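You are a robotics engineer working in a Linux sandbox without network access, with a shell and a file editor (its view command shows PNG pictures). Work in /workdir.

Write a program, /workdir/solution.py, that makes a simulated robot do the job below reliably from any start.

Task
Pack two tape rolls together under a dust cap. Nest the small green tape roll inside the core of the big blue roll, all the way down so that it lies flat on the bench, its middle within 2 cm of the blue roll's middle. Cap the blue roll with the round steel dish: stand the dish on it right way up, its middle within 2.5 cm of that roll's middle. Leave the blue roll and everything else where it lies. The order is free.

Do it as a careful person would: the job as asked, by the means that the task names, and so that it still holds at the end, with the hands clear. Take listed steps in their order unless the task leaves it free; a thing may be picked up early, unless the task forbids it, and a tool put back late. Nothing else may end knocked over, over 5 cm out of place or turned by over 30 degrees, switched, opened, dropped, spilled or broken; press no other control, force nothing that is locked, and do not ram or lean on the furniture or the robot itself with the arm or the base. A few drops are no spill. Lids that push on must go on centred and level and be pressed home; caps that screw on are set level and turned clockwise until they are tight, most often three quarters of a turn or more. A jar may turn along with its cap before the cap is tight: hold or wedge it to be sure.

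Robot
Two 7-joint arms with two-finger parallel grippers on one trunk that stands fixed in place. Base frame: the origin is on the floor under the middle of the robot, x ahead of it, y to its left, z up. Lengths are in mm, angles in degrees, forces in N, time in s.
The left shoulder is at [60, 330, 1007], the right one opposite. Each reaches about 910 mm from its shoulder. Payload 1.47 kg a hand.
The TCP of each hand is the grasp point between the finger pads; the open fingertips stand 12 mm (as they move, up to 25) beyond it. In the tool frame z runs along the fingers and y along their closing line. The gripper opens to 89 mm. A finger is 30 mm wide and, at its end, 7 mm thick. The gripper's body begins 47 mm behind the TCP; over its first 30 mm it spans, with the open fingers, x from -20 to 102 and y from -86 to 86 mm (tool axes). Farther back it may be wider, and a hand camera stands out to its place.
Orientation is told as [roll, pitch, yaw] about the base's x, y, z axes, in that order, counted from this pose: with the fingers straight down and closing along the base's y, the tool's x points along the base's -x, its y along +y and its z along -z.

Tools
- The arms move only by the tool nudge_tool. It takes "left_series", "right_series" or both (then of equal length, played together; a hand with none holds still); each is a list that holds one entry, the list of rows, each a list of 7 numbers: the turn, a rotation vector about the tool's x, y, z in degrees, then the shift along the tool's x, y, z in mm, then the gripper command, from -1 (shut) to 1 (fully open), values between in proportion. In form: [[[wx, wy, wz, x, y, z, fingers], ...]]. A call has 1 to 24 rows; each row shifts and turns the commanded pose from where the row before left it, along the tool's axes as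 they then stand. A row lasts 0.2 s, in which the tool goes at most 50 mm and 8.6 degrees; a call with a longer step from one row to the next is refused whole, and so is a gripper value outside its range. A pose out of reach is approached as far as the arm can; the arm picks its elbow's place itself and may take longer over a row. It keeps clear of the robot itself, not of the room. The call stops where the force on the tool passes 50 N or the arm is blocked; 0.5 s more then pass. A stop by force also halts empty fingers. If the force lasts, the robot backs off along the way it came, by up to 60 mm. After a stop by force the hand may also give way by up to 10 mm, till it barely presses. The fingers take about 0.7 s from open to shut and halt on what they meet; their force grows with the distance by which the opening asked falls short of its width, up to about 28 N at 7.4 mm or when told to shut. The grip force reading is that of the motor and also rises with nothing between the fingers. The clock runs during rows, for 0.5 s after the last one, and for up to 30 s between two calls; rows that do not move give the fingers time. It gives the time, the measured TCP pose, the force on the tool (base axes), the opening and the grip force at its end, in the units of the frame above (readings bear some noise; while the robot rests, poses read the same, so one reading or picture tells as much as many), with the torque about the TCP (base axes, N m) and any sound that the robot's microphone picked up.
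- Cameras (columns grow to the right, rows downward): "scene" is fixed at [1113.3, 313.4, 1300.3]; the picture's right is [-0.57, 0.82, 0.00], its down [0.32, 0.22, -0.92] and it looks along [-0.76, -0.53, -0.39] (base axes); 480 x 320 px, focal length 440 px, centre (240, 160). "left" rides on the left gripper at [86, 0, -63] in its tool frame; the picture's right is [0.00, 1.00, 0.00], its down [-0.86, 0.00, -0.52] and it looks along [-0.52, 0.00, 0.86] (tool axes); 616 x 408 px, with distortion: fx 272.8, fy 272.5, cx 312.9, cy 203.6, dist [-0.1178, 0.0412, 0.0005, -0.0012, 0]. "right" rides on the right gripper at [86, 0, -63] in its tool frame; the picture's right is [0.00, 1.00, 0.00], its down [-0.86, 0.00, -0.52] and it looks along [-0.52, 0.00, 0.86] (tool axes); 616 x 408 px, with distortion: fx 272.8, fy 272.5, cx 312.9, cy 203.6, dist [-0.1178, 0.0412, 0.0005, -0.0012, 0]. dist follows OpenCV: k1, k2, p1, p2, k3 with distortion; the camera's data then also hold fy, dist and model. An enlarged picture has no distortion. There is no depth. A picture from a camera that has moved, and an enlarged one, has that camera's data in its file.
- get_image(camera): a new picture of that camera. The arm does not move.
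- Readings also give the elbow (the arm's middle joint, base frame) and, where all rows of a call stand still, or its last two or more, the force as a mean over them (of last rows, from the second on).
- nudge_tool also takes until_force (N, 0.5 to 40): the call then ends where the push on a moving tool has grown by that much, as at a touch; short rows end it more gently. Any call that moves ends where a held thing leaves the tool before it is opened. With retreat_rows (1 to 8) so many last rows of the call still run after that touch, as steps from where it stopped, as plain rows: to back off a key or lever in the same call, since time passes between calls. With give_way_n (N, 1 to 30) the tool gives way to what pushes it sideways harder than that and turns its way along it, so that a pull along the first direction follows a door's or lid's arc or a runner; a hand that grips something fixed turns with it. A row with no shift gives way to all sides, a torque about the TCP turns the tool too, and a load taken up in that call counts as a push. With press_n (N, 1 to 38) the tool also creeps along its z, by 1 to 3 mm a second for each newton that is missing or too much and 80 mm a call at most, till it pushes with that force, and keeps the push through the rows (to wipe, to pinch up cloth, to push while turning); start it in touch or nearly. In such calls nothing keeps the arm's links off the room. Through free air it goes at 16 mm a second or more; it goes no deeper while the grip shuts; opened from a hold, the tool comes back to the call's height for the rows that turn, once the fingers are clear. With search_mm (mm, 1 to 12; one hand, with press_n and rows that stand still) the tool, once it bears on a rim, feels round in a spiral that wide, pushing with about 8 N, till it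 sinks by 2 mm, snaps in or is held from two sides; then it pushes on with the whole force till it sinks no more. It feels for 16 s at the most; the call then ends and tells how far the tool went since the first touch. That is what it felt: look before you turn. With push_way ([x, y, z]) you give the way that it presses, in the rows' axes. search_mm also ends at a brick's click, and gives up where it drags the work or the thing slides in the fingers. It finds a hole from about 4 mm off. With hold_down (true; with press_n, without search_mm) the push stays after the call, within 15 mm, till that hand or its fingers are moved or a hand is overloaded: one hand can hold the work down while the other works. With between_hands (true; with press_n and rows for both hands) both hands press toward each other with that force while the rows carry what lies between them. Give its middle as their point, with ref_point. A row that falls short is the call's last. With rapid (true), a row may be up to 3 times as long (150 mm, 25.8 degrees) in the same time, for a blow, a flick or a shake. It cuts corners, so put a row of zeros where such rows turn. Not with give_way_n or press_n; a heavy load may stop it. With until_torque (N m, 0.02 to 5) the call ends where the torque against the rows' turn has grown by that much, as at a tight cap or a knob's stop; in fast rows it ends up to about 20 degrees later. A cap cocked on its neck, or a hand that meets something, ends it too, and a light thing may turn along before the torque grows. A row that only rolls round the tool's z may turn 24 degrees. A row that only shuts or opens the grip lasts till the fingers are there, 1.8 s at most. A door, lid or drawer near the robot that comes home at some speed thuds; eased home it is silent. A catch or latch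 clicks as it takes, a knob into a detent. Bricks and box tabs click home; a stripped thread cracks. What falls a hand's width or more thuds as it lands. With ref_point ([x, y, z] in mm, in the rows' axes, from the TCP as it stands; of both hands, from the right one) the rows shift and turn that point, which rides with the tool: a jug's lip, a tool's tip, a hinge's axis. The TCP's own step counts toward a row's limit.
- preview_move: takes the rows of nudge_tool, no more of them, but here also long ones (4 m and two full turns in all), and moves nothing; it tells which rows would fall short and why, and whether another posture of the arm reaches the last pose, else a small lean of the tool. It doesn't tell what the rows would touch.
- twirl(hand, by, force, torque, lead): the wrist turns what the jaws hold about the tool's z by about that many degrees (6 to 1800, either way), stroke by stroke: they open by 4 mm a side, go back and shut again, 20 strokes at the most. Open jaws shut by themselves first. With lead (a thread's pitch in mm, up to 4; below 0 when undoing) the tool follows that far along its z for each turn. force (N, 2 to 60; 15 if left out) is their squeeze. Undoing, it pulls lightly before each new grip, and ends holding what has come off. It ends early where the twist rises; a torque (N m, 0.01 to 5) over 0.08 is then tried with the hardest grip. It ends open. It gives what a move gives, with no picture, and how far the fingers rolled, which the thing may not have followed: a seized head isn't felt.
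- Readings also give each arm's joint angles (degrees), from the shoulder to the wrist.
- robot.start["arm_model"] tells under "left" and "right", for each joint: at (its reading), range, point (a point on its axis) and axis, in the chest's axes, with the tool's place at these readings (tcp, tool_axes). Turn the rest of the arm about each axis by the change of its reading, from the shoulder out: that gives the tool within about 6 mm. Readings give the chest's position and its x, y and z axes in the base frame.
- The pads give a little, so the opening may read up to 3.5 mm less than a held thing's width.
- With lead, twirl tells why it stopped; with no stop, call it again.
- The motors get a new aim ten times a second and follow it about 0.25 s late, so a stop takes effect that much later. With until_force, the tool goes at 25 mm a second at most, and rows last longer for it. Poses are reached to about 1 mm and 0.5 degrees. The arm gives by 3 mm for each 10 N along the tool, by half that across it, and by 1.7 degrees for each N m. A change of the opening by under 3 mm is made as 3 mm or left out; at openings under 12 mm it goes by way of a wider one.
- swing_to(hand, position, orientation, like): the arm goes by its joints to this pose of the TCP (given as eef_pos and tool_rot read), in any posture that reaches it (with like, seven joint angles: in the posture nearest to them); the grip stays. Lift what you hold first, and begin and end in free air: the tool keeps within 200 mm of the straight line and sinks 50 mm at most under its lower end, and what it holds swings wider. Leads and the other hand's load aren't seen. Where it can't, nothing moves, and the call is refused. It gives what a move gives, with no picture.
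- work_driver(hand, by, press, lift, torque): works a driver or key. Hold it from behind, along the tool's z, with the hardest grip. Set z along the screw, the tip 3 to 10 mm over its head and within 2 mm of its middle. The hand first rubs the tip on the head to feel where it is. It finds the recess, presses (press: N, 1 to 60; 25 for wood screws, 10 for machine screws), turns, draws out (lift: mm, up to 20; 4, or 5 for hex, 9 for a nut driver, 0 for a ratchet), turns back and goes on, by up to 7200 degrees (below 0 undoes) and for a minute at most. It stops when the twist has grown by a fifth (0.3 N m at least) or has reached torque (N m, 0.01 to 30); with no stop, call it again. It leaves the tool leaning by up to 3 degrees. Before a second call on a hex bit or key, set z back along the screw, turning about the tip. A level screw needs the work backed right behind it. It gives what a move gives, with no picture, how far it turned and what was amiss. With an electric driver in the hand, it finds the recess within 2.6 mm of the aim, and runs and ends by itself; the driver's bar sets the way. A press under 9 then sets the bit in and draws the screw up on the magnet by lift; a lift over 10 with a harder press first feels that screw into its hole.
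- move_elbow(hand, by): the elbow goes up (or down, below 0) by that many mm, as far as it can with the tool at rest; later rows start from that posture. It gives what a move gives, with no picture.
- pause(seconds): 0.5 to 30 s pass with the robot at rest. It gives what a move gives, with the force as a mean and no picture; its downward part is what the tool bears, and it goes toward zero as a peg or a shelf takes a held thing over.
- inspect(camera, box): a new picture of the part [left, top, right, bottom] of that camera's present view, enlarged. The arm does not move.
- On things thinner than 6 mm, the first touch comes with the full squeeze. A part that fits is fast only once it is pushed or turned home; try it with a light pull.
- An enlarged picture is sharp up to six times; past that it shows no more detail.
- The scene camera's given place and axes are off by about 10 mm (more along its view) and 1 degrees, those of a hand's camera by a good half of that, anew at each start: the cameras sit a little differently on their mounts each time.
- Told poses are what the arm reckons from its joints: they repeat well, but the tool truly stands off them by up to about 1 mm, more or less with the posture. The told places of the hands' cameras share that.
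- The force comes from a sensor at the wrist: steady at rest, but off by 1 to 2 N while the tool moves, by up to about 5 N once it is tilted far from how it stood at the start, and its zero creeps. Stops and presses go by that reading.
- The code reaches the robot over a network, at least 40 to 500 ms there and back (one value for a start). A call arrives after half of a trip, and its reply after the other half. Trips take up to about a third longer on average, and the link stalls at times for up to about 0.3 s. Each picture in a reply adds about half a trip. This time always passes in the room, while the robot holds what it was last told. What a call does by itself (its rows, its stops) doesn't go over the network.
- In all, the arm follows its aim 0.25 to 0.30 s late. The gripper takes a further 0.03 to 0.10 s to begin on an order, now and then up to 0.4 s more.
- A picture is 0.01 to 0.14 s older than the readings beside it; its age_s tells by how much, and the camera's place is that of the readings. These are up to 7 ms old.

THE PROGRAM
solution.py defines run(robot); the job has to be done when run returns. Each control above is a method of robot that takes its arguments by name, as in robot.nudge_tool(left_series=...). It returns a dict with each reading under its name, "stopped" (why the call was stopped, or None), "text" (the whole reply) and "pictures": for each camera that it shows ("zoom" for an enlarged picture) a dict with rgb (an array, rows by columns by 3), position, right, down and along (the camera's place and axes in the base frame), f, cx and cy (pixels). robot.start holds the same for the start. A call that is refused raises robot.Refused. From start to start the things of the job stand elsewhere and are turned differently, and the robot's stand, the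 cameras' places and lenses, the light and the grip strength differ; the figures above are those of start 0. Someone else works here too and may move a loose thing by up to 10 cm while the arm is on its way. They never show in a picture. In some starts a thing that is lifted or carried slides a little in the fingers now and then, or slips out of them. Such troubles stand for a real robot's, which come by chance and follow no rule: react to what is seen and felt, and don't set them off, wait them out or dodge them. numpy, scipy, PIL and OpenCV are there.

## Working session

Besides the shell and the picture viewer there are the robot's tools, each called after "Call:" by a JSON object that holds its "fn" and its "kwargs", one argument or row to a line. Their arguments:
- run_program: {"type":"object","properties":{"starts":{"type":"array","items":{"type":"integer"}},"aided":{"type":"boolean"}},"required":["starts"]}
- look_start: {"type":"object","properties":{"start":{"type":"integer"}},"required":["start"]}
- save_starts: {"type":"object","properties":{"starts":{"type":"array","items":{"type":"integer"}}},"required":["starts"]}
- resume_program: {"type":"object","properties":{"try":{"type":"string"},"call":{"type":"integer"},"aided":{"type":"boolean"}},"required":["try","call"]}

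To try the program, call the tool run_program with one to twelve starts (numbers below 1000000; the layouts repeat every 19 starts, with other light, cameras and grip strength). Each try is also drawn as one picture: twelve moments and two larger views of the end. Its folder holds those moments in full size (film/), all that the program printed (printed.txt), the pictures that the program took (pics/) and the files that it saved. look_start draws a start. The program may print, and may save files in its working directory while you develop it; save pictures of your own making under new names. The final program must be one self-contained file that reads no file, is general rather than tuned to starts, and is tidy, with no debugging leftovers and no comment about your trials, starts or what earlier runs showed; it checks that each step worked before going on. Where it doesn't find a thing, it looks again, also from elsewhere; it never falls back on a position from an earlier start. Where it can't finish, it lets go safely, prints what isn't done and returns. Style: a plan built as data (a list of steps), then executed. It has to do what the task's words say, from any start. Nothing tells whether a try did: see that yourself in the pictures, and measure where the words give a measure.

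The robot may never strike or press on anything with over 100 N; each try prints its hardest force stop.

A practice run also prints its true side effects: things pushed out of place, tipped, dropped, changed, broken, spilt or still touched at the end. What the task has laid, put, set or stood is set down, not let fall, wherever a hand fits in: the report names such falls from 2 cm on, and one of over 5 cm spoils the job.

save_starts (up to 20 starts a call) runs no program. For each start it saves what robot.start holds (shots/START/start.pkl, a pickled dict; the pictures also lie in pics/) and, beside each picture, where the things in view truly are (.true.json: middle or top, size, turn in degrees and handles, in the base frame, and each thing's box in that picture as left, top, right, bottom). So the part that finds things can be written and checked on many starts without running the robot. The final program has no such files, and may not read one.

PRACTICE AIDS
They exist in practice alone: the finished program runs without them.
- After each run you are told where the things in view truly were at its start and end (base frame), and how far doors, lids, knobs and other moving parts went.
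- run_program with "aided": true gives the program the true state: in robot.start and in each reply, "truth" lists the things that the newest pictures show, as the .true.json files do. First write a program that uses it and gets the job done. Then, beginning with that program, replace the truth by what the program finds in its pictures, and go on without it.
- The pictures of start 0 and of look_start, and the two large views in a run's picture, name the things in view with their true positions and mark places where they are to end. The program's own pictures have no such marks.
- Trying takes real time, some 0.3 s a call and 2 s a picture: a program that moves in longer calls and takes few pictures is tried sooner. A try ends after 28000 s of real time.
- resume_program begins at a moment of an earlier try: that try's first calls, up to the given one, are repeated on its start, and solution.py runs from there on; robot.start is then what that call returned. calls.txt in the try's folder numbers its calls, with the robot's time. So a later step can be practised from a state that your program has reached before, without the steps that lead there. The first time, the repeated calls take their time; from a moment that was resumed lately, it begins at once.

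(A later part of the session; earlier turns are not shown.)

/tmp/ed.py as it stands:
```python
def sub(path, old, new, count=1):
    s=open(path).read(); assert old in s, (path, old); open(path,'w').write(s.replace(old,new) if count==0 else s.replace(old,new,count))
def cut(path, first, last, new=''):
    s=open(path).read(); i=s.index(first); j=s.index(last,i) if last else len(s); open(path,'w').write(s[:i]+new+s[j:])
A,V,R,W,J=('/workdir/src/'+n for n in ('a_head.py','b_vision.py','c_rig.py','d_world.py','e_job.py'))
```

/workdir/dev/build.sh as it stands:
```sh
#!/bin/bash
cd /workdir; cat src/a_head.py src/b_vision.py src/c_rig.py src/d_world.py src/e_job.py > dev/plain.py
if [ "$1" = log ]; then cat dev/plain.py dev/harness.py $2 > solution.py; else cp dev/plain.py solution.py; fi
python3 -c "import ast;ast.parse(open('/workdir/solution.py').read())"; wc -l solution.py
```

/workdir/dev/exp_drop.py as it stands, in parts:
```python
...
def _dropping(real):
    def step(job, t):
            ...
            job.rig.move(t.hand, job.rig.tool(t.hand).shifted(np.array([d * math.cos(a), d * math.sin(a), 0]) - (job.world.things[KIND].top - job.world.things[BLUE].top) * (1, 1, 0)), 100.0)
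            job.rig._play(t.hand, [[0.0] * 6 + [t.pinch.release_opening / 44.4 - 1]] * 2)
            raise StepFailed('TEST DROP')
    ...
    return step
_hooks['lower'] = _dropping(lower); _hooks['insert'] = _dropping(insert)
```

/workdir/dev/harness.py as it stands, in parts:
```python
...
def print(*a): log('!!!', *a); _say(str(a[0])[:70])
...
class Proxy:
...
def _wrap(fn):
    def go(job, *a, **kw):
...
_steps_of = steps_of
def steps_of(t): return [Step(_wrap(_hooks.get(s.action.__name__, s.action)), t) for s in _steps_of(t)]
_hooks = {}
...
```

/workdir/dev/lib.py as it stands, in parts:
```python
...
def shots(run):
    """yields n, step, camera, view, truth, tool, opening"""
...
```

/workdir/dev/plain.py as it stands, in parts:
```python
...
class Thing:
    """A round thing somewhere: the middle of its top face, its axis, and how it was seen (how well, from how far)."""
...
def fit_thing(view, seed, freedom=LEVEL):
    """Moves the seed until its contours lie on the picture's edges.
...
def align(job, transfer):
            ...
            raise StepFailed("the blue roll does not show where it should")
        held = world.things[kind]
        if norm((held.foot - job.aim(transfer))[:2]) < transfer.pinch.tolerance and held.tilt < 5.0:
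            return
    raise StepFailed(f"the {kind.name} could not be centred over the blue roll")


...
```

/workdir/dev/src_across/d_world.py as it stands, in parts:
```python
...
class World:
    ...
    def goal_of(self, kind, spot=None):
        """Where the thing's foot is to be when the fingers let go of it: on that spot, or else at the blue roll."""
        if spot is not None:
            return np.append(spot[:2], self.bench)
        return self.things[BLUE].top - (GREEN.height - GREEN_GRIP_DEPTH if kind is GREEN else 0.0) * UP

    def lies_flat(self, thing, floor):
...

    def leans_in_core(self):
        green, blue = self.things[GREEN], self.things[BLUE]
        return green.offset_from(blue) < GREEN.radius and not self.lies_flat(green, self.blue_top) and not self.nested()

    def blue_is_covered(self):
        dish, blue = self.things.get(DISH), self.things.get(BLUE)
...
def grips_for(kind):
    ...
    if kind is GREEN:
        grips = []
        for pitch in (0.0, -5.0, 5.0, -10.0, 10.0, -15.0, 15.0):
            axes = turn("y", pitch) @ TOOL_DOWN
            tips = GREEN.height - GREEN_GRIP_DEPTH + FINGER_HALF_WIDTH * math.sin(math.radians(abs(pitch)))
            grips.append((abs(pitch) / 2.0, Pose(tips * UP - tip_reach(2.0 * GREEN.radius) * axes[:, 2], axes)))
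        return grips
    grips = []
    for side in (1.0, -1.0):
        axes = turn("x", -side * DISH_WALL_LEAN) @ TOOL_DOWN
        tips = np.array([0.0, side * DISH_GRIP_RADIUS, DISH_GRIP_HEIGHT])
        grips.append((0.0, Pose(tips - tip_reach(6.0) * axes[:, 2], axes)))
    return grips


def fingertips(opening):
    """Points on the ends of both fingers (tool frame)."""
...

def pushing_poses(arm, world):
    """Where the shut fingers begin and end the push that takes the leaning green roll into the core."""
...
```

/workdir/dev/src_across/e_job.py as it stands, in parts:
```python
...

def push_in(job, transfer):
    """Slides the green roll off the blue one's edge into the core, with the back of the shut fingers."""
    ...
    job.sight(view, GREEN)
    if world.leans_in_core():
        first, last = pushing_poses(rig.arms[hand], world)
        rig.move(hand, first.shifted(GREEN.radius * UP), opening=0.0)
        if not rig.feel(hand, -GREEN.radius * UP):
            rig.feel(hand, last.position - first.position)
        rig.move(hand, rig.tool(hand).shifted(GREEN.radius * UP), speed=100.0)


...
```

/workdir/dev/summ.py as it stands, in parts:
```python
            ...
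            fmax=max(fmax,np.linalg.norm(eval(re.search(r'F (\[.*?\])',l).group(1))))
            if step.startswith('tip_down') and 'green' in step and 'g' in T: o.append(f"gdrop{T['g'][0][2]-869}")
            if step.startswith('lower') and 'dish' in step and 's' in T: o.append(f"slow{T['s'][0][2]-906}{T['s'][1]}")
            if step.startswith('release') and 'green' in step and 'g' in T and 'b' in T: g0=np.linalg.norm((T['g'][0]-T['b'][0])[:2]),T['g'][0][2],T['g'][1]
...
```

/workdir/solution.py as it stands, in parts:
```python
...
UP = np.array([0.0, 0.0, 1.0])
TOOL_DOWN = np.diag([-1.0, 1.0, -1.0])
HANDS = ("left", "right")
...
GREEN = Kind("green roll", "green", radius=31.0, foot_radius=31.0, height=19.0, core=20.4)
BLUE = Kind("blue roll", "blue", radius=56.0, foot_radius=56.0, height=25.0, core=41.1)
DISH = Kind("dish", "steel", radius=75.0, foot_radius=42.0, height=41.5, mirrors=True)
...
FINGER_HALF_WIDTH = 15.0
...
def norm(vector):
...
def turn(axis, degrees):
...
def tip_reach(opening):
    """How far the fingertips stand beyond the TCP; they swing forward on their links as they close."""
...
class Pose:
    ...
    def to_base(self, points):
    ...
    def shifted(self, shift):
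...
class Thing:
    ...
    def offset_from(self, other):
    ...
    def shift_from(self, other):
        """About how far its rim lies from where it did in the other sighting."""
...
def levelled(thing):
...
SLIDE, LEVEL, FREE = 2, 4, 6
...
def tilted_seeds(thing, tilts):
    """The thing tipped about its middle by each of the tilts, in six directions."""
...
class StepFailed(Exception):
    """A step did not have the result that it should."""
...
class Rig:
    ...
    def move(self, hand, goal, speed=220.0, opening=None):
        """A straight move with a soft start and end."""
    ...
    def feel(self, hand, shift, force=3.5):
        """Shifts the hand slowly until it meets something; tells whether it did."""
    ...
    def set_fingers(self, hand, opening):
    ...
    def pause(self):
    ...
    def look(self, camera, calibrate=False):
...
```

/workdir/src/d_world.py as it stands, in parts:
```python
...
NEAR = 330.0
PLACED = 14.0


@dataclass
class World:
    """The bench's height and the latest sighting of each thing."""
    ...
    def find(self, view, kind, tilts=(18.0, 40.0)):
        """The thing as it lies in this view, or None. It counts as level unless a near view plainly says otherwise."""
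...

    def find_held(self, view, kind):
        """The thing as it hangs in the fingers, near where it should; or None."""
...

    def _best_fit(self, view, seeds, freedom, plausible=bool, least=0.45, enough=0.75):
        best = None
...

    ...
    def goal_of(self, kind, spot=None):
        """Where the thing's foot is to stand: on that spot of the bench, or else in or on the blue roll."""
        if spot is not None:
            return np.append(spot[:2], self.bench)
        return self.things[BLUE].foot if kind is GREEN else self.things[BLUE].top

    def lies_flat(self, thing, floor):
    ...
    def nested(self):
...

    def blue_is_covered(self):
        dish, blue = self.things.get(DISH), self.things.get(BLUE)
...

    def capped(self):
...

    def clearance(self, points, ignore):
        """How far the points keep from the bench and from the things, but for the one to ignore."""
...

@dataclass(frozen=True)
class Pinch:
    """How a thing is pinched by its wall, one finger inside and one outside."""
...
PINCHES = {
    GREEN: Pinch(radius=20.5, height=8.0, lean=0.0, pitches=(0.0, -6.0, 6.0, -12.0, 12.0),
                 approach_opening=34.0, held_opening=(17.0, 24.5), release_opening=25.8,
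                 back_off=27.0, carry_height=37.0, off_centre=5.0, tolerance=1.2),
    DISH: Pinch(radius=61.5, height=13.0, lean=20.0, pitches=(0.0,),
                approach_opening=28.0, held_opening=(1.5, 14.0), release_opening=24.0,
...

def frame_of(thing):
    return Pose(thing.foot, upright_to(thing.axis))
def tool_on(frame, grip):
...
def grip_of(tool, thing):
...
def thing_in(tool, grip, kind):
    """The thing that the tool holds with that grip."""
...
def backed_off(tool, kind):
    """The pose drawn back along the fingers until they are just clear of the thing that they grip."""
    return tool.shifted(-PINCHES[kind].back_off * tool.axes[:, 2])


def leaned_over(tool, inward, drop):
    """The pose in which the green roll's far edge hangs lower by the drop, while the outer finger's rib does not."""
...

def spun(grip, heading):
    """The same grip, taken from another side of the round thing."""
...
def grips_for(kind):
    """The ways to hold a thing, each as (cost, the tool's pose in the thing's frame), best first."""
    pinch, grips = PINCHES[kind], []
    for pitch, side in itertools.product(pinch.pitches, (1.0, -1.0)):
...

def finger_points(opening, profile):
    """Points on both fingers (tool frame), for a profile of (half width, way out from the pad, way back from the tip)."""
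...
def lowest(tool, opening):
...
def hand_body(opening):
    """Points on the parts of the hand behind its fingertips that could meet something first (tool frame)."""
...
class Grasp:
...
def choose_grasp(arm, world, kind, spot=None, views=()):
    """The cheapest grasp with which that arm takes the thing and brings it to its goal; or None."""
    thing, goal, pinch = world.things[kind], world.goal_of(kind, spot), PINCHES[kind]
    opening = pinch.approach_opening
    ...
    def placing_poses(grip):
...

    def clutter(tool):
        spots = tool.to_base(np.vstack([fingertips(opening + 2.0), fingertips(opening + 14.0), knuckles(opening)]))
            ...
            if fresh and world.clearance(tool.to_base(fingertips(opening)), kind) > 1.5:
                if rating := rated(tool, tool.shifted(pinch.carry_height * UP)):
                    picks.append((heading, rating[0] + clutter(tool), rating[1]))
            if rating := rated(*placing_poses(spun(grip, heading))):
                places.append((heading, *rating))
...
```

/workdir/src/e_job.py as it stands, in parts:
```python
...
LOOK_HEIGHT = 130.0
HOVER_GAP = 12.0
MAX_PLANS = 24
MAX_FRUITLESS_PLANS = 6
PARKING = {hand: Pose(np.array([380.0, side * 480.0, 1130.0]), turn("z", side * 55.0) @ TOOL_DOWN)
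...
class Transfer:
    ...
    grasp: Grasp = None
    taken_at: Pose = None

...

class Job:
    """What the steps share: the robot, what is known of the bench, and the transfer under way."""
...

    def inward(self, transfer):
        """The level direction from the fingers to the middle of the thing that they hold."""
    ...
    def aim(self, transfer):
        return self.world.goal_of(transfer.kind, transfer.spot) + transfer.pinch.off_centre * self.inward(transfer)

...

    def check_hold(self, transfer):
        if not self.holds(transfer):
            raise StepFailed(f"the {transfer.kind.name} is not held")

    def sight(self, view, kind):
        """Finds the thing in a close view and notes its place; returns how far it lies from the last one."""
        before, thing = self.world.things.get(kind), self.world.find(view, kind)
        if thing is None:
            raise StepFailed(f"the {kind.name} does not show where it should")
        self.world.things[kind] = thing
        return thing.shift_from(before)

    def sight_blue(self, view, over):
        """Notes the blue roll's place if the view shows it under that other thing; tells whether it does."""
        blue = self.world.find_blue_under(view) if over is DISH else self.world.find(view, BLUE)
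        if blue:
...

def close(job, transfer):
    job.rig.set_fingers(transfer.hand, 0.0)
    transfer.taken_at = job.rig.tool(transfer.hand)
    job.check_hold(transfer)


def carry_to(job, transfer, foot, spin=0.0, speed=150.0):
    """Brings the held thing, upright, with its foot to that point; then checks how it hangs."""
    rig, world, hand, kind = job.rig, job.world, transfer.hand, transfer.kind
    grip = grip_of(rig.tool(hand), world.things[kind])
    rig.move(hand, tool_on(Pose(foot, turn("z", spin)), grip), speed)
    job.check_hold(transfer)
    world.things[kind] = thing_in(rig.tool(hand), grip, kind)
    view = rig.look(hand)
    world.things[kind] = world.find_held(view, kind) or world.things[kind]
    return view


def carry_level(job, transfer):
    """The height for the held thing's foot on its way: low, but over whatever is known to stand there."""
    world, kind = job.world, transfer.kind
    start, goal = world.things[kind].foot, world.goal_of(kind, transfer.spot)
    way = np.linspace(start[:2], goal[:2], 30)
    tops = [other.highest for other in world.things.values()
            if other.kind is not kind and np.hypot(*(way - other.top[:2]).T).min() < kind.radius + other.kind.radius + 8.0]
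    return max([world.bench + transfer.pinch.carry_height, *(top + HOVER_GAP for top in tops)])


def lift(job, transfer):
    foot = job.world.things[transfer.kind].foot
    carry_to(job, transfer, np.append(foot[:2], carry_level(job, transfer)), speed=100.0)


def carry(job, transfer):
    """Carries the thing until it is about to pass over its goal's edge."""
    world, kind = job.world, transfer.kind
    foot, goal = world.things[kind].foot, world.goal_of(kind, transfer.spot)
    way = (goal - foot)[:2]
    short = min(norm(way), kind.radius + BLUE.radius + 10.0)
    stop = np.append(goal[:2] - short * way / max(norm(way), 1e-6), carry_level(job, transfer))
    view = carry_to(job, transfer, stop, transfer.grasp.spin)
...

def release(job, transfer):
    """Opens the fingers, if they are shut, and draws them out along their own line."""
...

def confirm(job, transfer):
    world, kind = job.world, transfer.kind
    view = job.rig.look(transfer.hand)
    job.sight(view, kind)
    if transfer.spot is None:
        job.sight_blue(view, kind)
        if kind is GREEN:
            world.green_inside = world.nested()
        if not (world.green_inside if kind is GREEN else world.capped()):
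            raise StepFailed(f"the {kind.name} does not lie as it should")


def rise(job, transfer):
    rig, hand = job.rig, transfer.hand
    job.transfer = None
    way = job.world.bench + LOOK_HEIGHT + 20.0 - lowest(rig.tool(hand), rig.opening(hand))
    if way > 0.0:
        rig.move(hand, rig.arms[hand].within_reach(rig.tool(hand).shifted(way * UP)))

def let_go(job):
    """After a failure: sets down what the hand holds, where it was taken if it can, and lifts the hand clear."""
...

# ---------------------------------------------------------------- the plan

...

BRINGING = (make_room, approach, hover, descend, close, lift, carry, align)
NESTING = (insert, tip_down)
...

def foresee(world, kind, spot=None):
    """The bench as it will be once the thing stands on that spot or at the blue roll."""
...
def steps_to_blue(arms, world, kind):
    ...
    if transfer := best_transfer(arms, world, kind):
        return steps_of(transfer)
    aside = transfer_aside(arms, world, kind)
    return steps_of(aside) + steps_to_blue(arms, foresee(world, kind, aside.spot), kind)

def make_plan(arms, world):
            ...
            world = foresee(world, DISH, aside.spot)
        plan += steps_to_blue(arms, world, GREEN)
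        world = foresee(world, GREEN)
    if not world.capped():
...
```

```bash
cd /workdir && mkdir -p dev/src_wall && cp src/* dev/src_wall/ && cat > /tmp/e1.py <<'EOF'
exec(open('/tmp/ed.py').read())
# ---- world
sub(W,'''        """Where the thing's foot is to stand: on that spot of the bench, or else in or on the blue roll."""''',
 '''        """Where the thing's foot is to be when the fingers let go of it: on that spot, or else at the blue roll."""''')
sub(W,'''        return self.things[BLUE].foot if kind is GREEN else self.things[BLUE].top
''','''        return self.things[BLUE].top - (GREEN.height - GREEN_GRIP_DEPTH if kind is GREEN else 0.0) * UP
''')
sub(W,'''    def blue_is_covered(self):''','''    def leans_in_core(self):
        green, blue = self.things[GREEN], self.things[BLUE]
        return green.offset_from(blue) < GREEN.radius and not (self.lies_flat(green, self.blue_top) or self.nested())

    def blue_is_covered(self):''')
cut(W,'    def find_held(self','    def _best_fit(','''    def find_held(self, view, expected):
        """The thing as it hangs in the fingers; None unless that is close to how it should."""
        def plausible(thing):
            return thing.shift_from(expected) < SMALL_SLIDE and thing.top[2] < expected.top[2] + 5.0

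        seeds = [expected, replace(expected, top=expected.top - 6.0 * UP), *tilted_seeds(expected, (6.0,))]
        best = self._best_fit(view, seeds, FREE, plausible, least=0.27, enough=0.5)
        return levelled(best) if best and best.tilt < 4.0 else best

''')
sub(W,'''PLACED = 14.0
''','''PLACED = 14.0
SMALL_SLIDE = 11.0
''')
sub(W,'''    def clearance(self, points, ignore):''','''    def things_along(self, kind, way):
        """The other things that this one passes over or close by on that way, each with the first point where it does."""
        passed = []
        for other in self.things.values():
            close = np.hypot(*(way - other.top)[:, :2].T) < kind.radius + other.kind.radius + 10.0
            if other.kind is not kind and close.any():
                passed.append((other, way[close.argmax()]))
        return passed

    def clearance(self, points, ignore):''')
cut(W,'@dataclass(frozen=True)\nclass Pinch','def frame_of(','''# The fingers do not fit into the blue core beside the green roll, so they take that
# roll across by its upper half and lower it until they stand on the blue roll.
GREEN_GRIP_DEPTH = 10.5
# The dish is pinched by its wall, the fingers leaning as the wall does; so it hangs level.
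DISH_WALL_LEAN = 20.0
DISH_GRIP_RADIUS = 61.5
DISH_GRIP_HEIGHT = 13.0
SET_DOWN_FORCE = 4.5


@dataclass(frozen=True)
class Handling:
    """The measures by which a kind of thing is taken, carried and let go."""
    approach_opening: float
    held_opening: tuple      # the least and the most that a sound grip reads
    release_opening: float
    back_off: float          # the way along the fingers that takes them clear of the thing
    carry_height: float      # of its foot over the bench
    worst_sag: float         # how much lower it can hang after a slide
    tolerance: float         # how well it is centred before it is lowered


HANDLING = {
    GREEN: Handling(approach_opening=80.0, held_opening=(56.0, 66.0), release_opening=72.0,
                    back_off=27.0, carry_height=37.0, worst_sag=12.0, tolerance=2.0),
    DISH: Handling(approach_opening=28.0, held_opening=(1.5, 9.0), release_opening=24.0,
                   back_off=44.0, carry_height=44.0, worst_sag=35.0, tolerance=5.0),
}


''')
sub(W,'PINCHES[kind].back_off','HANDLING[kind].back_off')
cut(W,'def leaned_over(','def spun(')
cut(W,'    pinch, grips = PINCHES[kind], []','def finger_points(','''    grips = []
    if kind is GREEN:
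        for pitch in (0.0, -5.0, 5.0, -10.0, 10.0, -15.0, 15.0):
            axes = turn("y", pitch) @ TOOL_DOWN
            tips = (GREEN.height - GREEN_GRIP_DEPTH + FINGER_HALF_WIDTH * abs(axes[0, 2])) * UP
            grips.append((abs(pitch) / 2.0, Pose(tips - tip_reach(2.0 * GREEN.radius) * axes[:, 2], axes)))
    else:
        for side in (1.0, -1.0):
            axes = turn("x", -side * DISH_WALL_LEAN) @ TOOL_DOWN
            tips = np.array([0.0, side * DISH_GRIP_RADIUS, DISH_GRIP_HEIGHT])
            grips.append((0.0, Pose(tips - tip_reach(6.0) * axes[:, 2], axes)))
    return grips


''')
cut(W,'    thing, goal, pinch = world.things[kind]','    def clutter(tool)','''    thing, goal, handling = world.things[kind], world.goal_of(kind, spot), HANDLING[kind]
    opening = handling.approach_opening

    def rated(tool, rise):
        """The cost of that pose and the wrist's angle in it; None if the hand has no room or reach there or above."""
        if world.clearance(tool.to_base(hand_body(opening)), kind) < 6.0:
            return None
        raised = arm.posture(tool.shifted(rise * UP))
        posture = raised and arm.posture(tool)
        if not posture:
            return None
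        wrist = posture[0][6]
        reaching_over = 30.0 * max(-tool.axes[0, 2], 0.0) + 3.0 * max(tool.axes[0, 0], 0.0)
        return max(raised[1], posture[1]) + abs(wrist + 120.0) / 90.0 + reaching_over, wrist

''')
sub(W,'rated(tool, tool.shifted(pinch.carry_height * UP))','rated(tool, handling.carry_height)')
sub(W,'rated(*placing_poses(spun(grip, heading)))','rated(spun(grip, heading).shifted(goal), world.bench + handling.carry_height - goal[2])')
old=open('/workdir/dev/src_across/d_world.py').read()
open(W,'a').write('\n\n'+old[old.index('def pushing_poses'):])

# ---- job
sub(J,'''HOVER_GAP = 12.0
''','''HOVER_GAP = 12.0
STRIDE = 30.0
''')
cut(J,'    taken_at: Pose = None','class Job:','''    taken_at: Pose = None    # the tool's pose when the fingers shut
    held_with: Pose = None   # the tool's pose in the held thing's frame, as last seen

    @property
    def handling(self):
        return HANDLING[self.kind]


''')
cut(J,'    def inward(self','    def sight(self','''    def check_hold(self, transfer):
        least, most = transfer.handling.held_opening
        if not least < self.rig.opening(transfer.hand) < most:
            raise StepFailed(f"the {transfer.kind.name} is not held")

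    def sight_held(self, view, transfer):
        """Notes where the held thing is now; tells whether the view shows it hanging much as it did."""
        tool = self.rig.tool(transfer.hand)
        expected = thing_in(tool, transfer.held_with, transfer.kind)
        held = self.world.find_held(view, expected)
        self.world.things[transfer.kind] = held or expected
        transfer.held_with = grip_of(tool, held or expected)
        return bool(held)

''')
sub(J,'transfer.pinch.','transfer.handling.',0)
cut(J,'def close(job','def release(job','''def close(job, transfer):
    job.rig.set_fingers(transfer.hand, 0.0)
    transfer.taken_at = job.rig.tool(transfer.hand)
    transfer.held_with = grip_of(transfer.taken_at, job.world.things[transfer.kind])
    job.check_hold(transfer)


def way_to_goal(job, transfer):
    """Points along the straight way from the held thing's foot to its goal."""
    return np.linspace(job.world.things[transfer.kind].foot, job.world.goal_of(transfer.kind, transfer.spot), 100)


def carry_to(job, transfer, point, spin=0.0, speed=100.0):
    """Brings the held thing upright over that point and checks how it hangs.

    It goes low, but over whatever is known to stand between it and its goal.
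    """
    rig, world, hand, kind = job.rig, job.world, transfer.hand, transfer.kind
    tops = [other.highest + HOVER_GAP for other, _ in world.things_along(kind, way_to_goal(job, transfer))]
    foot = np.append(point[:2], max([world.bench + transfer.handling.carry_height, *tops]))
    rig.move(hand, tool_on(Pose(foot, turn("z", spin)), transfer.held_with), speed)
    job.check_hold(transfer)
    view = rig.look(hand)
    if not job.sight_held(view, transfer):
        raise StepFailed(f"the {kind.name} has slid in the fingers")
    return view


def lift(job, transfer):
    carry_to(job, transfer, job.world.things[transfer.kind].foot)


def carry(job, transfer):
    """Carries the thing to its goal; near a roll it goes in short strides, so that a sag shows before it shoves that."""
    world, kind, spin = job.world, transfer.kind, transfer.grasp.spin
    for _ in range(MAX_STRIDES):
        way = way_to_goal(job, transfer)
        stops = [way[-1]] + [point for _, point in world.things_along(kind, way)]
        free = min(norm((stop - way[0])[:2]) for stop in stops)
        share = max(free, STRIDE) / max(norm((way[-1] - way[0])[:2]), STRIDE)
        view = carry_to(job, transfer, way[0] + share * (way[-1] - way[0]), share * spin, speed=150.0)
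        if share > 0.999:
            return
        spin *= 1.0 - share
        world.things[BLUE] = world.find(view, BLUE) or world.things[BLUE]
    raise StepFailed(f"the {kind.name} did not get to its goal")


def align(job, transfer):
    """Centres the held thing over the blue roll, going by pictures that show both."""
    world, kind = job.world, transfer.kind
    view = job.rig.look(transfer.hand)
    for _ in range(8):
        if not job.sight_blue(view, kind):
            raise StepFailed("the blue roll does not show where it should")
        held, blue = world.things[kind], world.things[BLUE]
        offset = held.offset_from(blue)
        if offset < transfer.handling.tolerance and held.tilt < 5.0:
            return
        view = carry_to(job, transfer, held.middle + (blue.middle - held.middle) * STRIDE / max(offset, STRIDE))
    raise StepFailed(f"the {kind.name} could not be centred over the blue roll")


def lower(job, transfer):
    """Feels down until the thing stands, or the fingers stand on the blue roll with the green one inside."""
    rig, world, hand, kind = job.rig, job.world, transfer.hand, transfer.kind
    goal = world.goal_of(kind, transfer.spot)
    touched = rig.feel(hand, (goal[2] - 12.0 - world.things[kind].foot[2]) * UP, SET_DOWN_FORCE)
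    job.check_hold(transfer)
    world.things[kind] = thing_in(rig.tool(hand), transfer.held_with, kind)
    if not touched or world.things[kind].foot[2] > goal[2] + 6.0:
        raise StepFailed(f"the {kind.name} did not come down where it should")
    if transfer.spot is None and job.sight_blue(rig.look(hand), kind):
        if world.things[kind].offset_from(world.things[BLUE]) > PLACED:
            raise StepFailed("the blue roll has been moved")


''')
sub(J,'''MAX_PLANS = 24
''','''MAX_STRIDES = 30
MAX_PLANS = 24
''')
cut(J,'def confirm(job','def rise(job','''def confirm(job, transfer):
    world, kind = job.world, transfer.kind
    view = job.rig.look(transfer.hand)
    job.sight(view, kind)
    if transfer.spot is not None:
        done = world.lies_flat(world.things[kind], world.bench)
    elif kind is GREEN:
        job.sight_blue(view, kind)
        done = world.green_inside = world.nested()
    else:
        job.sight_blue(view, kind)
        done = world.capped()
    if not done:
        raise StepFailed(f"the {kind.name} does not lie as it should")


''')
old=open('/workdir/dev/src_across/e_job.py').read()
cut(J,'def let_go(job','# ---------------------------------------------------------------- the plan',old[old.index('def push_in'):old.index('def let_go')]+'''def bring_back(job, transfer):
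    """Brings the held thing back over where it was taken; higher up if it does not hang as it did."""
    rig, hand = job.rig, transfer.hand
    if norm((rig.tool(hand).position - transfer.taken_at.position)[:2]) < 10.0:
        return
    above = transfer.taken_at.shifted(transfer.handling.carry_height * UP)
    rig.move(hand, rig.tool(hand).shifted(max(above.position[2] - rig.tool(hand).position[2], 0.0) * UP), speed=100.0)
    if not job.sight_held(rig.look(hand), transfer):
        above = above.shifted(transfer.handling.worst_sag * UP)
        rig.move(hand, rig.tool(hand).shifted(transfer.handling.worst_sag * UP), speed=100.0)
    rig.move(hand, above, speed=150.0)


def set_down(job, transfer):
    rig, hand = job.rig, transfer.hand
    rig.feel(hand, (job.world.bench - lowest(rig.tool(hand), rig.opening(hand))) * UP, SET_DOWN_FORCE)


def let_go(job):
    """After a failure: sets down what the hand holds where it was taken, and lifts the hand clear."""
    rig, transfer = job.rig, job.transfer
    if transfer is None:
        return
    with suppress(StepFailed):
        rig.pause()
    holding = transfer.taken_at and rig.asked_opening[transfer.hand] == 0.0 and rig.opening(transfer.hand) > 1.0
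    for action in (bring_back, set_down, release, rise) if holding else (release, rise):
        with suppress(StepFailed):
            action(job, transfer)


''')
cut(J,'BRINGING = (','def foresee(','''BRINGING_ASIDE = (make_room, approach, hover, descend, close, lift, carry, lower, release, confirm, rise)
BRINGING_TO_BLUE = (make_room, approach, hover, descend, close, lift, carry, align, lower, release, confirm, rise)
PUSHING_IN = (make_room, push_in, release, confirm, rise)


def steps_of(transfer, actions):
    return [Step(action, transfer) for action in actions]


''')
sub(J,'return steps_of(transfer)\n','return steps_of(transfer, BRINGING_TO_BLUE)\n')
sub(J,'steps_of(aside)','steps_of(aside, BRINGING_ASIDE)',0)
sub(J,'''        plan += steps_to_blue(arms, world, GREEN)
''','''        if world.leans_in_core():
            hand = min(HANDS, key=lambda hand: norm(arms[hand].shoulder - world.things[BLUE].top))
            plan += steps_of(Transfer(hand, GREEN), PUSHING_IN)
        else:
            plan += steps_to_blue(arms, world, GREEN)
''')
sub('/workdir/dev/harness.py','def steps_of(t): return [Step(_wrap(_hooks.get(s.action.__name__, s.action)), t) for s in _steps_of(t)]','def steps_of(t, acts): return [Step(_wrap(_hooks.get(s.action.__name__, s.action)), t) for s in _steps_of(t, acts)]')
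sub('/workdir/dev/summ.py',"startswith('tip_down')","startswith('lower')")
sub('/workdir/dev/exp_drop.py',"; _hooks['insert'] = _dropping(insert)","")
sub('/workdir/dev/exp_drop.py',"t.pinch.","t.handling.")
EOF
python3 /tmp/e1.py && dev/build.sh && grep -n "pinch\|PINCH\|is_nesting" solution.py; cat dev/t3.py dev/t2.py
```

```text
1325 solution.py
755:# The dish is pinched by its wall, the fingers leaning as the wall does; so it hangs level.
# all unheld sightings against the truth
exec(open('/workdir/dev/lib.py').read())
only=sys.argv[1]
for run in sorted(sum([glob.glob(f'/workdir/runs/{a}_start*') for a in sys.argv[2:]],[])):
    for n,step,h,mk,T,tool,op in shots(run):
        if h=='scene' or step not in('survey','approach','hover','descend','confirm'): continue
        for k in (GREEN,DISH):
            if k in T and BLUE in T and (T[k][1]>5 or only=='all') and norm((T[k][0]-tool.position)[:2])<200:
                v=mk(); w=World(); w.bench=860; w.things[BLUE]=Thing(BLUE,T[BLUE][0]+12.5*UP); t0=time.time()
                f=w.find(v,k); print(run[-11:],n,step,k.name,T[k][1],f and (f.middle-T[k][0],round(f.tilt),round(f.support,2)),f'{time.time()-t0:.1f}s')
exec(open('/workdir/dev/lib.py').read())
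for run in sorted(sum([glob.glob(f'/workdir/runs/{a}_start*') for a in sys.argv[1:]],[])):
    o=''
    for n,step,h,mk,T,tool,op in shots(run):
        if step in('align','confirm') and op<30:
            v=mk(); w=World(); w.bench=860
            res=[]
            for d in ((0,0,0),(6,-6,0),(-30,25,0),(50,50,0)):
                w.things[BLUE]=Thing(BLUE,T[BLUE][0]+12.5*UP+d); f=w.find_blue_under(v)
                res.append('-' if f is None else f'{norm(f.middle-T[BLUE][0]):.0f}/{f.support:.2f}')
            o+=f' | {n}{step[0]} '+' '.join(res)
    print(run[-11:],o)
```

```bash
cd /workdir && cat > dev/t5.py <<'EOF'
# held fits: true chain, and made-up slides that must be turned down
exec(open('/workdir/dev/lib.py').read())
rng=np.random.default_rng(0)
for run in sys.argv[1:]:
    o=''; grip=None
    for n,step,h,mk,T,tool,op in shots(run):
        if step=='descend':
            k=DISH if op<31 else GREEN if op>70 else None
            grip=k and k in T and T[k][1]<3 and grip_of(tool,Thing(k,T[k][0]+k.height/2*UP)); v0=mk()
            if grip:
                w=World(); w.bench=860; f=w.find(v0,k); 
                if f and norm(f.middle-T[k][0])<6: grip=grip_of(tool,f)
                else: grip=None
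            o+=' | '+(k.colour[0] if k else '')
        elif step in('lift','carry','align') and grip:
            v=mk(); e=thing_in(tool,grip,k); f=w.find_held(v,e)
            o+=' '+(f'{f.support:.2f}e{norm(f.middle-T[k][0]):.0f}' if f else f'NONE(true off {norm(e.middle-T[k][0]):.0f} t{T[k][1]})')
            if f:
                grip=grip_of(tool,f); bad=0
                for i in range(4):
                    up=rng.uniform(17,28) if k is DISH else rng.uniform(13,16)
                    ax=Rotation.from_rotvec(np.radians(rng.normal(0,6,3)*(1,1,0))).apply(f.axis)
                    g=w.find_held(v,Thing(k,f.top-up*tool.axes[:,2],ax))
                    if g: o+=f'[FA {g.support:.2f} dz{g.lowest-f.lowest:.0f}]'
            else: grip=None
    print(run[5:],o,flush=True)
EOF
ls -d runs/00[6-9]* runs/01[01689]* runs/02* | xargs -P 2 -n 8 python3 dev/t5.py
```

```text
006_start0  | g 0.92e1 0.88e1 0.85e1 0.88e0
007_start7  | g 0.90e2 0.83e2 0.86e1 | s 0.78e1 0.69e1 0.64e1[FA 0.36 dz9]
006_start1  | g | g | g 0.85e3 0.85e3 0.81e1 0.83e2
007_start8  | g 0.86e3 0.81e3 0.85e2 | s 0.72e1[FA 0.33 dz7] 0.64e1 0.75e1
006_start2  | g 0.79e3 0.85e2 0.76e2 | s 0.78e2[FA 0.31 dz15][FA 0.33 dz11] NONE(true off 12 t4)
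007_start10  | g | s 0.69e1[FA 0.31 dz9] 0.72e2[FA 0.28 dz7] 0.61e1
007_start9  | g 0.85e2 0.86e2 0.86e1 0.86e1 | s 0.67e1[FA 0.44 dz2] 0.78e1[FA 0.31 dz5] 0.64e2[FA 0.31 dz5]
008_start12  | g 0.83e1 0.83e2 | s 0.75e2[FA 0.31 dz8] 0.56e1 0.44e1
007_start11  | g 0.76e2 0.78e1 0.81e1 0.85e2 | s 0.69e1 0.72e1 0.50e2
008_start13  | g 0.88e2 0.86e2 0.88e2 | s 0.78e1[FA 0.33 dz11] 0.67e1[FA 0.31 dz14] 0.64e1[FA 0.44 dz9]
007_start3  | g 0.79e1 0.79e1 0.76e1 | s 0.64e1[FA 0.28 dz6] 0.58e1[FA 0.28 dz12] 0.58e1
008_start14  | g 0.86e1 0.88e1 0.88e0 | s 0.67e1[FA 0.28 dz10] 0.69e2[FA 0.42 dz11] 0.64e1[FA 0.33 dz9]
007_start4  | g 0.83e2 0.81e2 0.78e2 | s 0.78e3 0.75e1 0.75e2
007_start5  | g 0.85e2 0.79e2 0.78e1 0.78e1 | s 0.78e1[FA 0.31 dz4] 0.67e1 0.61e2
008_start15  | g 0.85e1 0.81e1 0.76e1 | s 0.58e1 0.50e2[FA 0.33 dz8][FA 0.31 dz12] 0.39e3 | s 0.53e2[FA 0.31 dz10] 0.47e1 0.36e3
008_start17  | g 0.88e2 0.89e2 0.89e1 | s 0.81e3[FA 0.39 dz12][FA 0.39 dz12] 0.50e3 0.69e3[FA 0.28 dz11]
008_start16  | g 0.90e3 0.89e2 0.88e1 | s 0.75e2[FA 0.33 dz8] 0.64e1[FA 0.36 dz9][FA 0.31 dz6][FA 0.36 dz9] 0.61e2[FA 0.36 dz9][FA 0.50 dz9] | s 0.72e2 0.69e2[FA 0.42 dz6] 0.64e1
009_start1  | g 0.81e2[FA 0.38 dz2][FA 0.38 dz2] 0.79e2 0.75e1 | s 0.78e1[FA 0.28 dz8] 0.78e2 0.72e1[FA 0.33 dz9]
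009_start12  | g 0.81e1 0.79e2 0.86e1 0.85e0 | s 0.58e1[FA 0.33 dz5] 0.53e1 0.44e1
010_start26  | g NONE(true off 36 t1) | g 0.86e1 | g 0.85e1 | g 0.85e1 0.83e1 0.86e1 | s 0.72e2 0.69e1[FA 0.31 dz11][FA 0.28 dz8] 0.64e1[FA 0.36 dz12] | s 0.47e2 0.44e1[FA 0.33 dz7] 0.69e1
010_start18  | g 0.88e2 0.68e1[FA 0.33 dz5] 0.78e1 0.81e1 | s 0.75e2[FA 0.33 dz11] 0.72e1[FA 0.39 dz10] 0.58e2 | s
011_start20  | g 0.82e2 | g 0.83e3 0.83e3 0.86e2 | s 0.75e3 0.81e2[FA 0.33 dz9][FA 0.33 dz9] 0.75e1[FA 0.36 dz8][FA 0.42 dz11][FA 0.36 dz6]
010_start19  | g 0.88e2 0.86e2 0.88e2 | s 0.72e1[FA 0.33 dz4][FA 0.31 dz8] 0.61e1[FA 0.50 dz11][FA 0.39 dz6] 0.53e2[FA 0.31 dz13][FA 0.31 dz13] | s 0.44e2[FA 0.31 dz9] 0.44e2 0.47e1
011_start23  | g | g 0.79e1 0.81e1 0.86e1 | s 0.50e2[FA 0.28 dz11] | s 0.50e3 0.50e1 0.44e1
011_start25  | g 0.83e2 0.85e3 0.83e1 | s 0.72e1[FA 0.39 dz7] 0.75e1[FA 0.28 dz8] 0.64e1
010_start21  | g 0.62e2[FA 0.33 dz5] 0.75e2 0.76e3 0.76e2 | s 0.58e2[FA 0.28 dz9] | s 0.69e2 0.56e1 0.53e4 | s 0.64e2 0.56e4 0.67e2
011_start27  | g 0.86e2 0.85e2 0.88e1 | s 0.81e1 0.72e2[FA 0.28 dz11] 0.64e1
016_start28  | 
016_start29  |  | s 0.67e1[FA 0.36 dz11][FA 0.36 dz10] 0.61e2[FA 0.28 dz13][FA 0.31 dz9] 0.61e2[FA 0.39 dz6]
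010_start22  | g 0.86e2 0.89e2 0.86e1 | s 0.78e1[FA 0.44 dz8] 0.78e1 0.75e1 | s
016_start30  |  | s 0.67e1 0.67e1[FA 0.50 dz6] 0.47e2
016_start31  |  | s 0.75e2[FA 0.33 dz12] 0.67e1 0.69e1
010_start24  | g 0.81e2 0.83e2 0.82e2[FA 0.36 dz3] 0.83e2 | s 0.78e1[FA 0.42 dz11] 0.72e1[FA 0.42 dz13] 0.64e2[FA 0.42 dz6][FA 0.44 dz6] | s
018_start28  |  | s 0.72e2[FA 0.33 dz16][FA 0.31 dz9] 0.78e1 0.78e2[FA 0.31 dz13]
018_start32  |  | s 0.78e2[FA 0.31 dz11] 0.67e2 0.61e2
020_start40  |  | s 0.78e1 0.47e1 0.53e1
018_start33  |  | s 0.75e2[FA 0.31 dz12][FA 0.33 dz11] 0.72e2 0.72e1[FA 0.33 dz13]
020_start43  |  | s 0.72e1 0.67e2 0.64e2[FA 0.39 dz9]
018_start34  |  | s 0.72e2[FA 0.28 dz10][FA 0.44 dz8][FA 0.31 dz11][FA 0.44 dz7] 0.64e1[FA 0.42 dz11][FA 0.42 dz11] 0.64e1[FA 0.42 dz11]
020_start56  |  | s 0.75e1[FA 0.36 dz10][FA 0.39 dz11] 0.75e1[FA 0.39 dz12] 0.58e2[FA 0.36 dz15]
021_start38  | 
019_start35  |  |  |  |  | s 0.86e2 0.69e2[FA 0.31 dz6] 0.56e6[FA 0.33 dz5]
021_start41  |  |  | s 0.75e2 0.72e2 0.75e2 | s NONE(true off 1 t2)
019_start36  |  |  |  |  | s 0.81e1[FA 0.33 dz11][FA 0.33 dz11][FA 0.33 dz11] 0.61e1[FA 0.44 dz9] 0.69e1
021_start59  | 
019_start37  |  |  |  |  | s 0.72e2[FA 0.33 dz11] 0.78e2 0.58e2
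```

```bash
cd /workdir && cat > /tmp/e2.py <<'EOF'
exec(open('/tmp/ed.py').read())
cut(W,'    def find_held(self','    def _best_fit(','''    def find_held(self, view, expected):
        """The thing as it hangs in the fingers; None unless that is close to how it should.

        Part of a rim fits many poses, so a changed one counts only if no deeper slide explains the picture better.
        """
        held = fit_thing(view, expected, FREE)
        if held.support < 0.3 or held.shift_from(expected) > 2.0:
            sunk = [replace(expected, top=expected.top - sag * UP) for sag in (0.0, 7.0, 14.0, 21.0, 28.0)]
            seeds = sunk + [tilted for seed in sunk for tilted in tilted_seeds(seed, (9.0,))]
            held = self._best_fit(view, seeds, FREE, least=0.4, enough=0.6)
        return held if held and held.shift_from(expected) < SMALL_SLIDE else None

''')
EOF
python3 /tmp/e2.py; time (ls -d runs/00[6-9]* runs/01[01689]* runs/02* | xargs -P 2 -n 8 python3 dev/t5.py)
```

```text
006_start0  | g 0.92e1 0.88e1 0.85e1 0.88e0
007_start7  | g 0.90e2 0.83e2 0.86e1 | s 0.78e1 0.69e1 0.64e2
006_start1  | g | g | g 0.85e3 0.85e3 0.81e1 0.83e2
007_start8  | g 0.86e3 0.81e3 0.85e2 | s 0.72e1 0.64e1 0.75e1
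006_start2  | g 0.79e3 0.85e2 0.76e2 | s 0.78e2 NONE(true off 12 t4)
007_start9  | g 0.85e2 0.86e2 0.86e1 0.86e1 | s 0.67e1 0.78e1 0.64e1
007_start10  | g | s 0.69e1 0.72e2 0.61e1
007_start11  | g 0.76e2 0.78e1 0.81e1 0.85e2 | s 0.69e1 0.72e1 0.50e2
008_start12  | g 0.83e1 0.83e2 | s 0.75e2 0.56e2 0.44e1
008_start13  | g 0.88e2 0.86e2 0.88e2 | s 0.78e1 0.67e1 0.64e1
007_start3  | g 0.79e1 0.79e1 0.76e1 | s 0.64e1 0.58e1 0.58e1
008_start14  | g 0.86e1 0.88e1 0.88e0 | s 0.67e1 0.69e2 0.64e1
007_start4  | g 0.83e2 0.81e2 0.78e2 | s 0.78e3 0.75e1 0.75e2
007_start5  | g 0.85e2 0.79e2 0.78e1 0.78e1 | s 0.78e1 0.67e1 0.61e2
008_start17  | g 0.88e2 0.89e2 0.89e1 | s 0.81e3 0.50e3 0.69e3
009_start1  | g 0.81e2 0.79e2 0.75e1 | s 0.78e1 0.78e2 0.72e1
008_start15  | g 0.85e1 0.81e1 0.76e1 | s 0.58e1 0.50e2 0.39e3 | s 0.53e2 0.47e1 0.36e3
008_start16  | g 0.90e3 0.89e2 0.88e1 | s 0.75e2 0.64e1 0.61e2 | s 0.72e2 0.69e2 0.64e1
009_start12  | g 0.81e1 0.79e2 0.86e1 0.85e0 | s 0.58e1 0.53e1 0.44e1
010_start18  | g 0.88e2 0.68e1 0.78e1 0.81e1 | s 0.75e2 0.72e1 0.58e2 | s
010_start26  | g NONE(true off 36 t1) | g 0.86e1 | g 0.85e1 | g 0.85e1 0.83e1 0.86e1 | s 0.72e2 0.69e1 0.64e1 | s 0.47e2 0.44e1 0.69e1
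011_start20  | g 0.82e2 | g 0.83e3 0.83e3 0.86e2 | s 0.75e3 0.81e2 0.75e1
010_start19  | g 0.88e2 0.86e2 0.88e2 | s 0.72e1 0.61e1 0.53e2 | s 0.42e2 0.42e2 0.47e1
011_start23  | g | g 0.79e1 0.81e1 0.86e1 | s 0.50e2 | s 0.47e3 0.50e1 0.44e1
011_start25  | g 0.83e2 0.85e3 0.83e1 | s 0.72e1 0.75e1 0.64e1
010_start21  | g 0.62e2 0.75e2 0.76e3 0.76e2 | s 0.58e2 | s 0.69e2 0.56e1 0.53e4 | s 0.64e2 0.56e4 0.67e2
011_start27  | g 0.86e2 0.85e2 0.88e1 | s 0.81e1 0.75e2 0.64e1
016_start28  | 
010_start22  | g 0.86e2 0.89e2 0.86e1 | s 0.78e1 0.78e1 0.75e1 | s
016_start29  |  | s 0.67e1 0.61e2 0.61e2
010_start24  | g 0.81e2 0.83e2 0.82e2 0.83e2 | s 0.78e1 0.72e1 0.64e2 | s
016_start31  |  | s 0.75e2 0.67e1 0.69e1
016_start30  |  | s 0.67e1 0.67e1 0.47e2
018_start28  |  | s 0.72e2 0.78e1 0.78e2
018_start32  |  | s 0.78e2 0.67e2 0.61e2
018_start33  |  | s 0.75e2 0.72e2 0.72e1
020_start40  |  | s 0.78e1 0.47e1 0.53e1
018_start34  |  | s 0.72e2 0.64e1 0.64e1
020_start43  |  | s 0.72e1 0.69e2 0.64e2
019_start35  |  |  |  |  | s 0.86e2 0.69e2 0.61e4
020_start56  |  | s 0.75e1 0.75e1 0.58e2
021_start38  | 
019_start36  |  |  |  |  | s 0.81e1 0.61e1 0.69e1
021_start41  |  |  | s 0.75e2 0.72e2 0.75e2 | s NONE(true off 1 t2)
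021_start59  | 
019_start37  |  |  |  |  | s 0.72e2 0.78e2 0.58e2
real	3m34.824s
user	6m55.478s
sys	0m9.086s
```

```bash
cd /workdir && cat > /tmp/e3.py <<'EOF'
exec(open('/tmp/ed.py').read())
sub(J,'''    rig.move(hand, tool_on(Pose(foot, turn("z", spin)), transfer.held_with), speed)
''','''    held = world.things[kind]
    grip = grip_of(rig.tool(hand), levelled(held) if held.tilt < 4.0 else held)
    rig.move(hand, tool_on(Pose(foot, turn("z", spin)), grip), speed)
''')
EOF
python3 /tmp/e3.py; dev/build.sh log
```

```text
1385 solution.py
```

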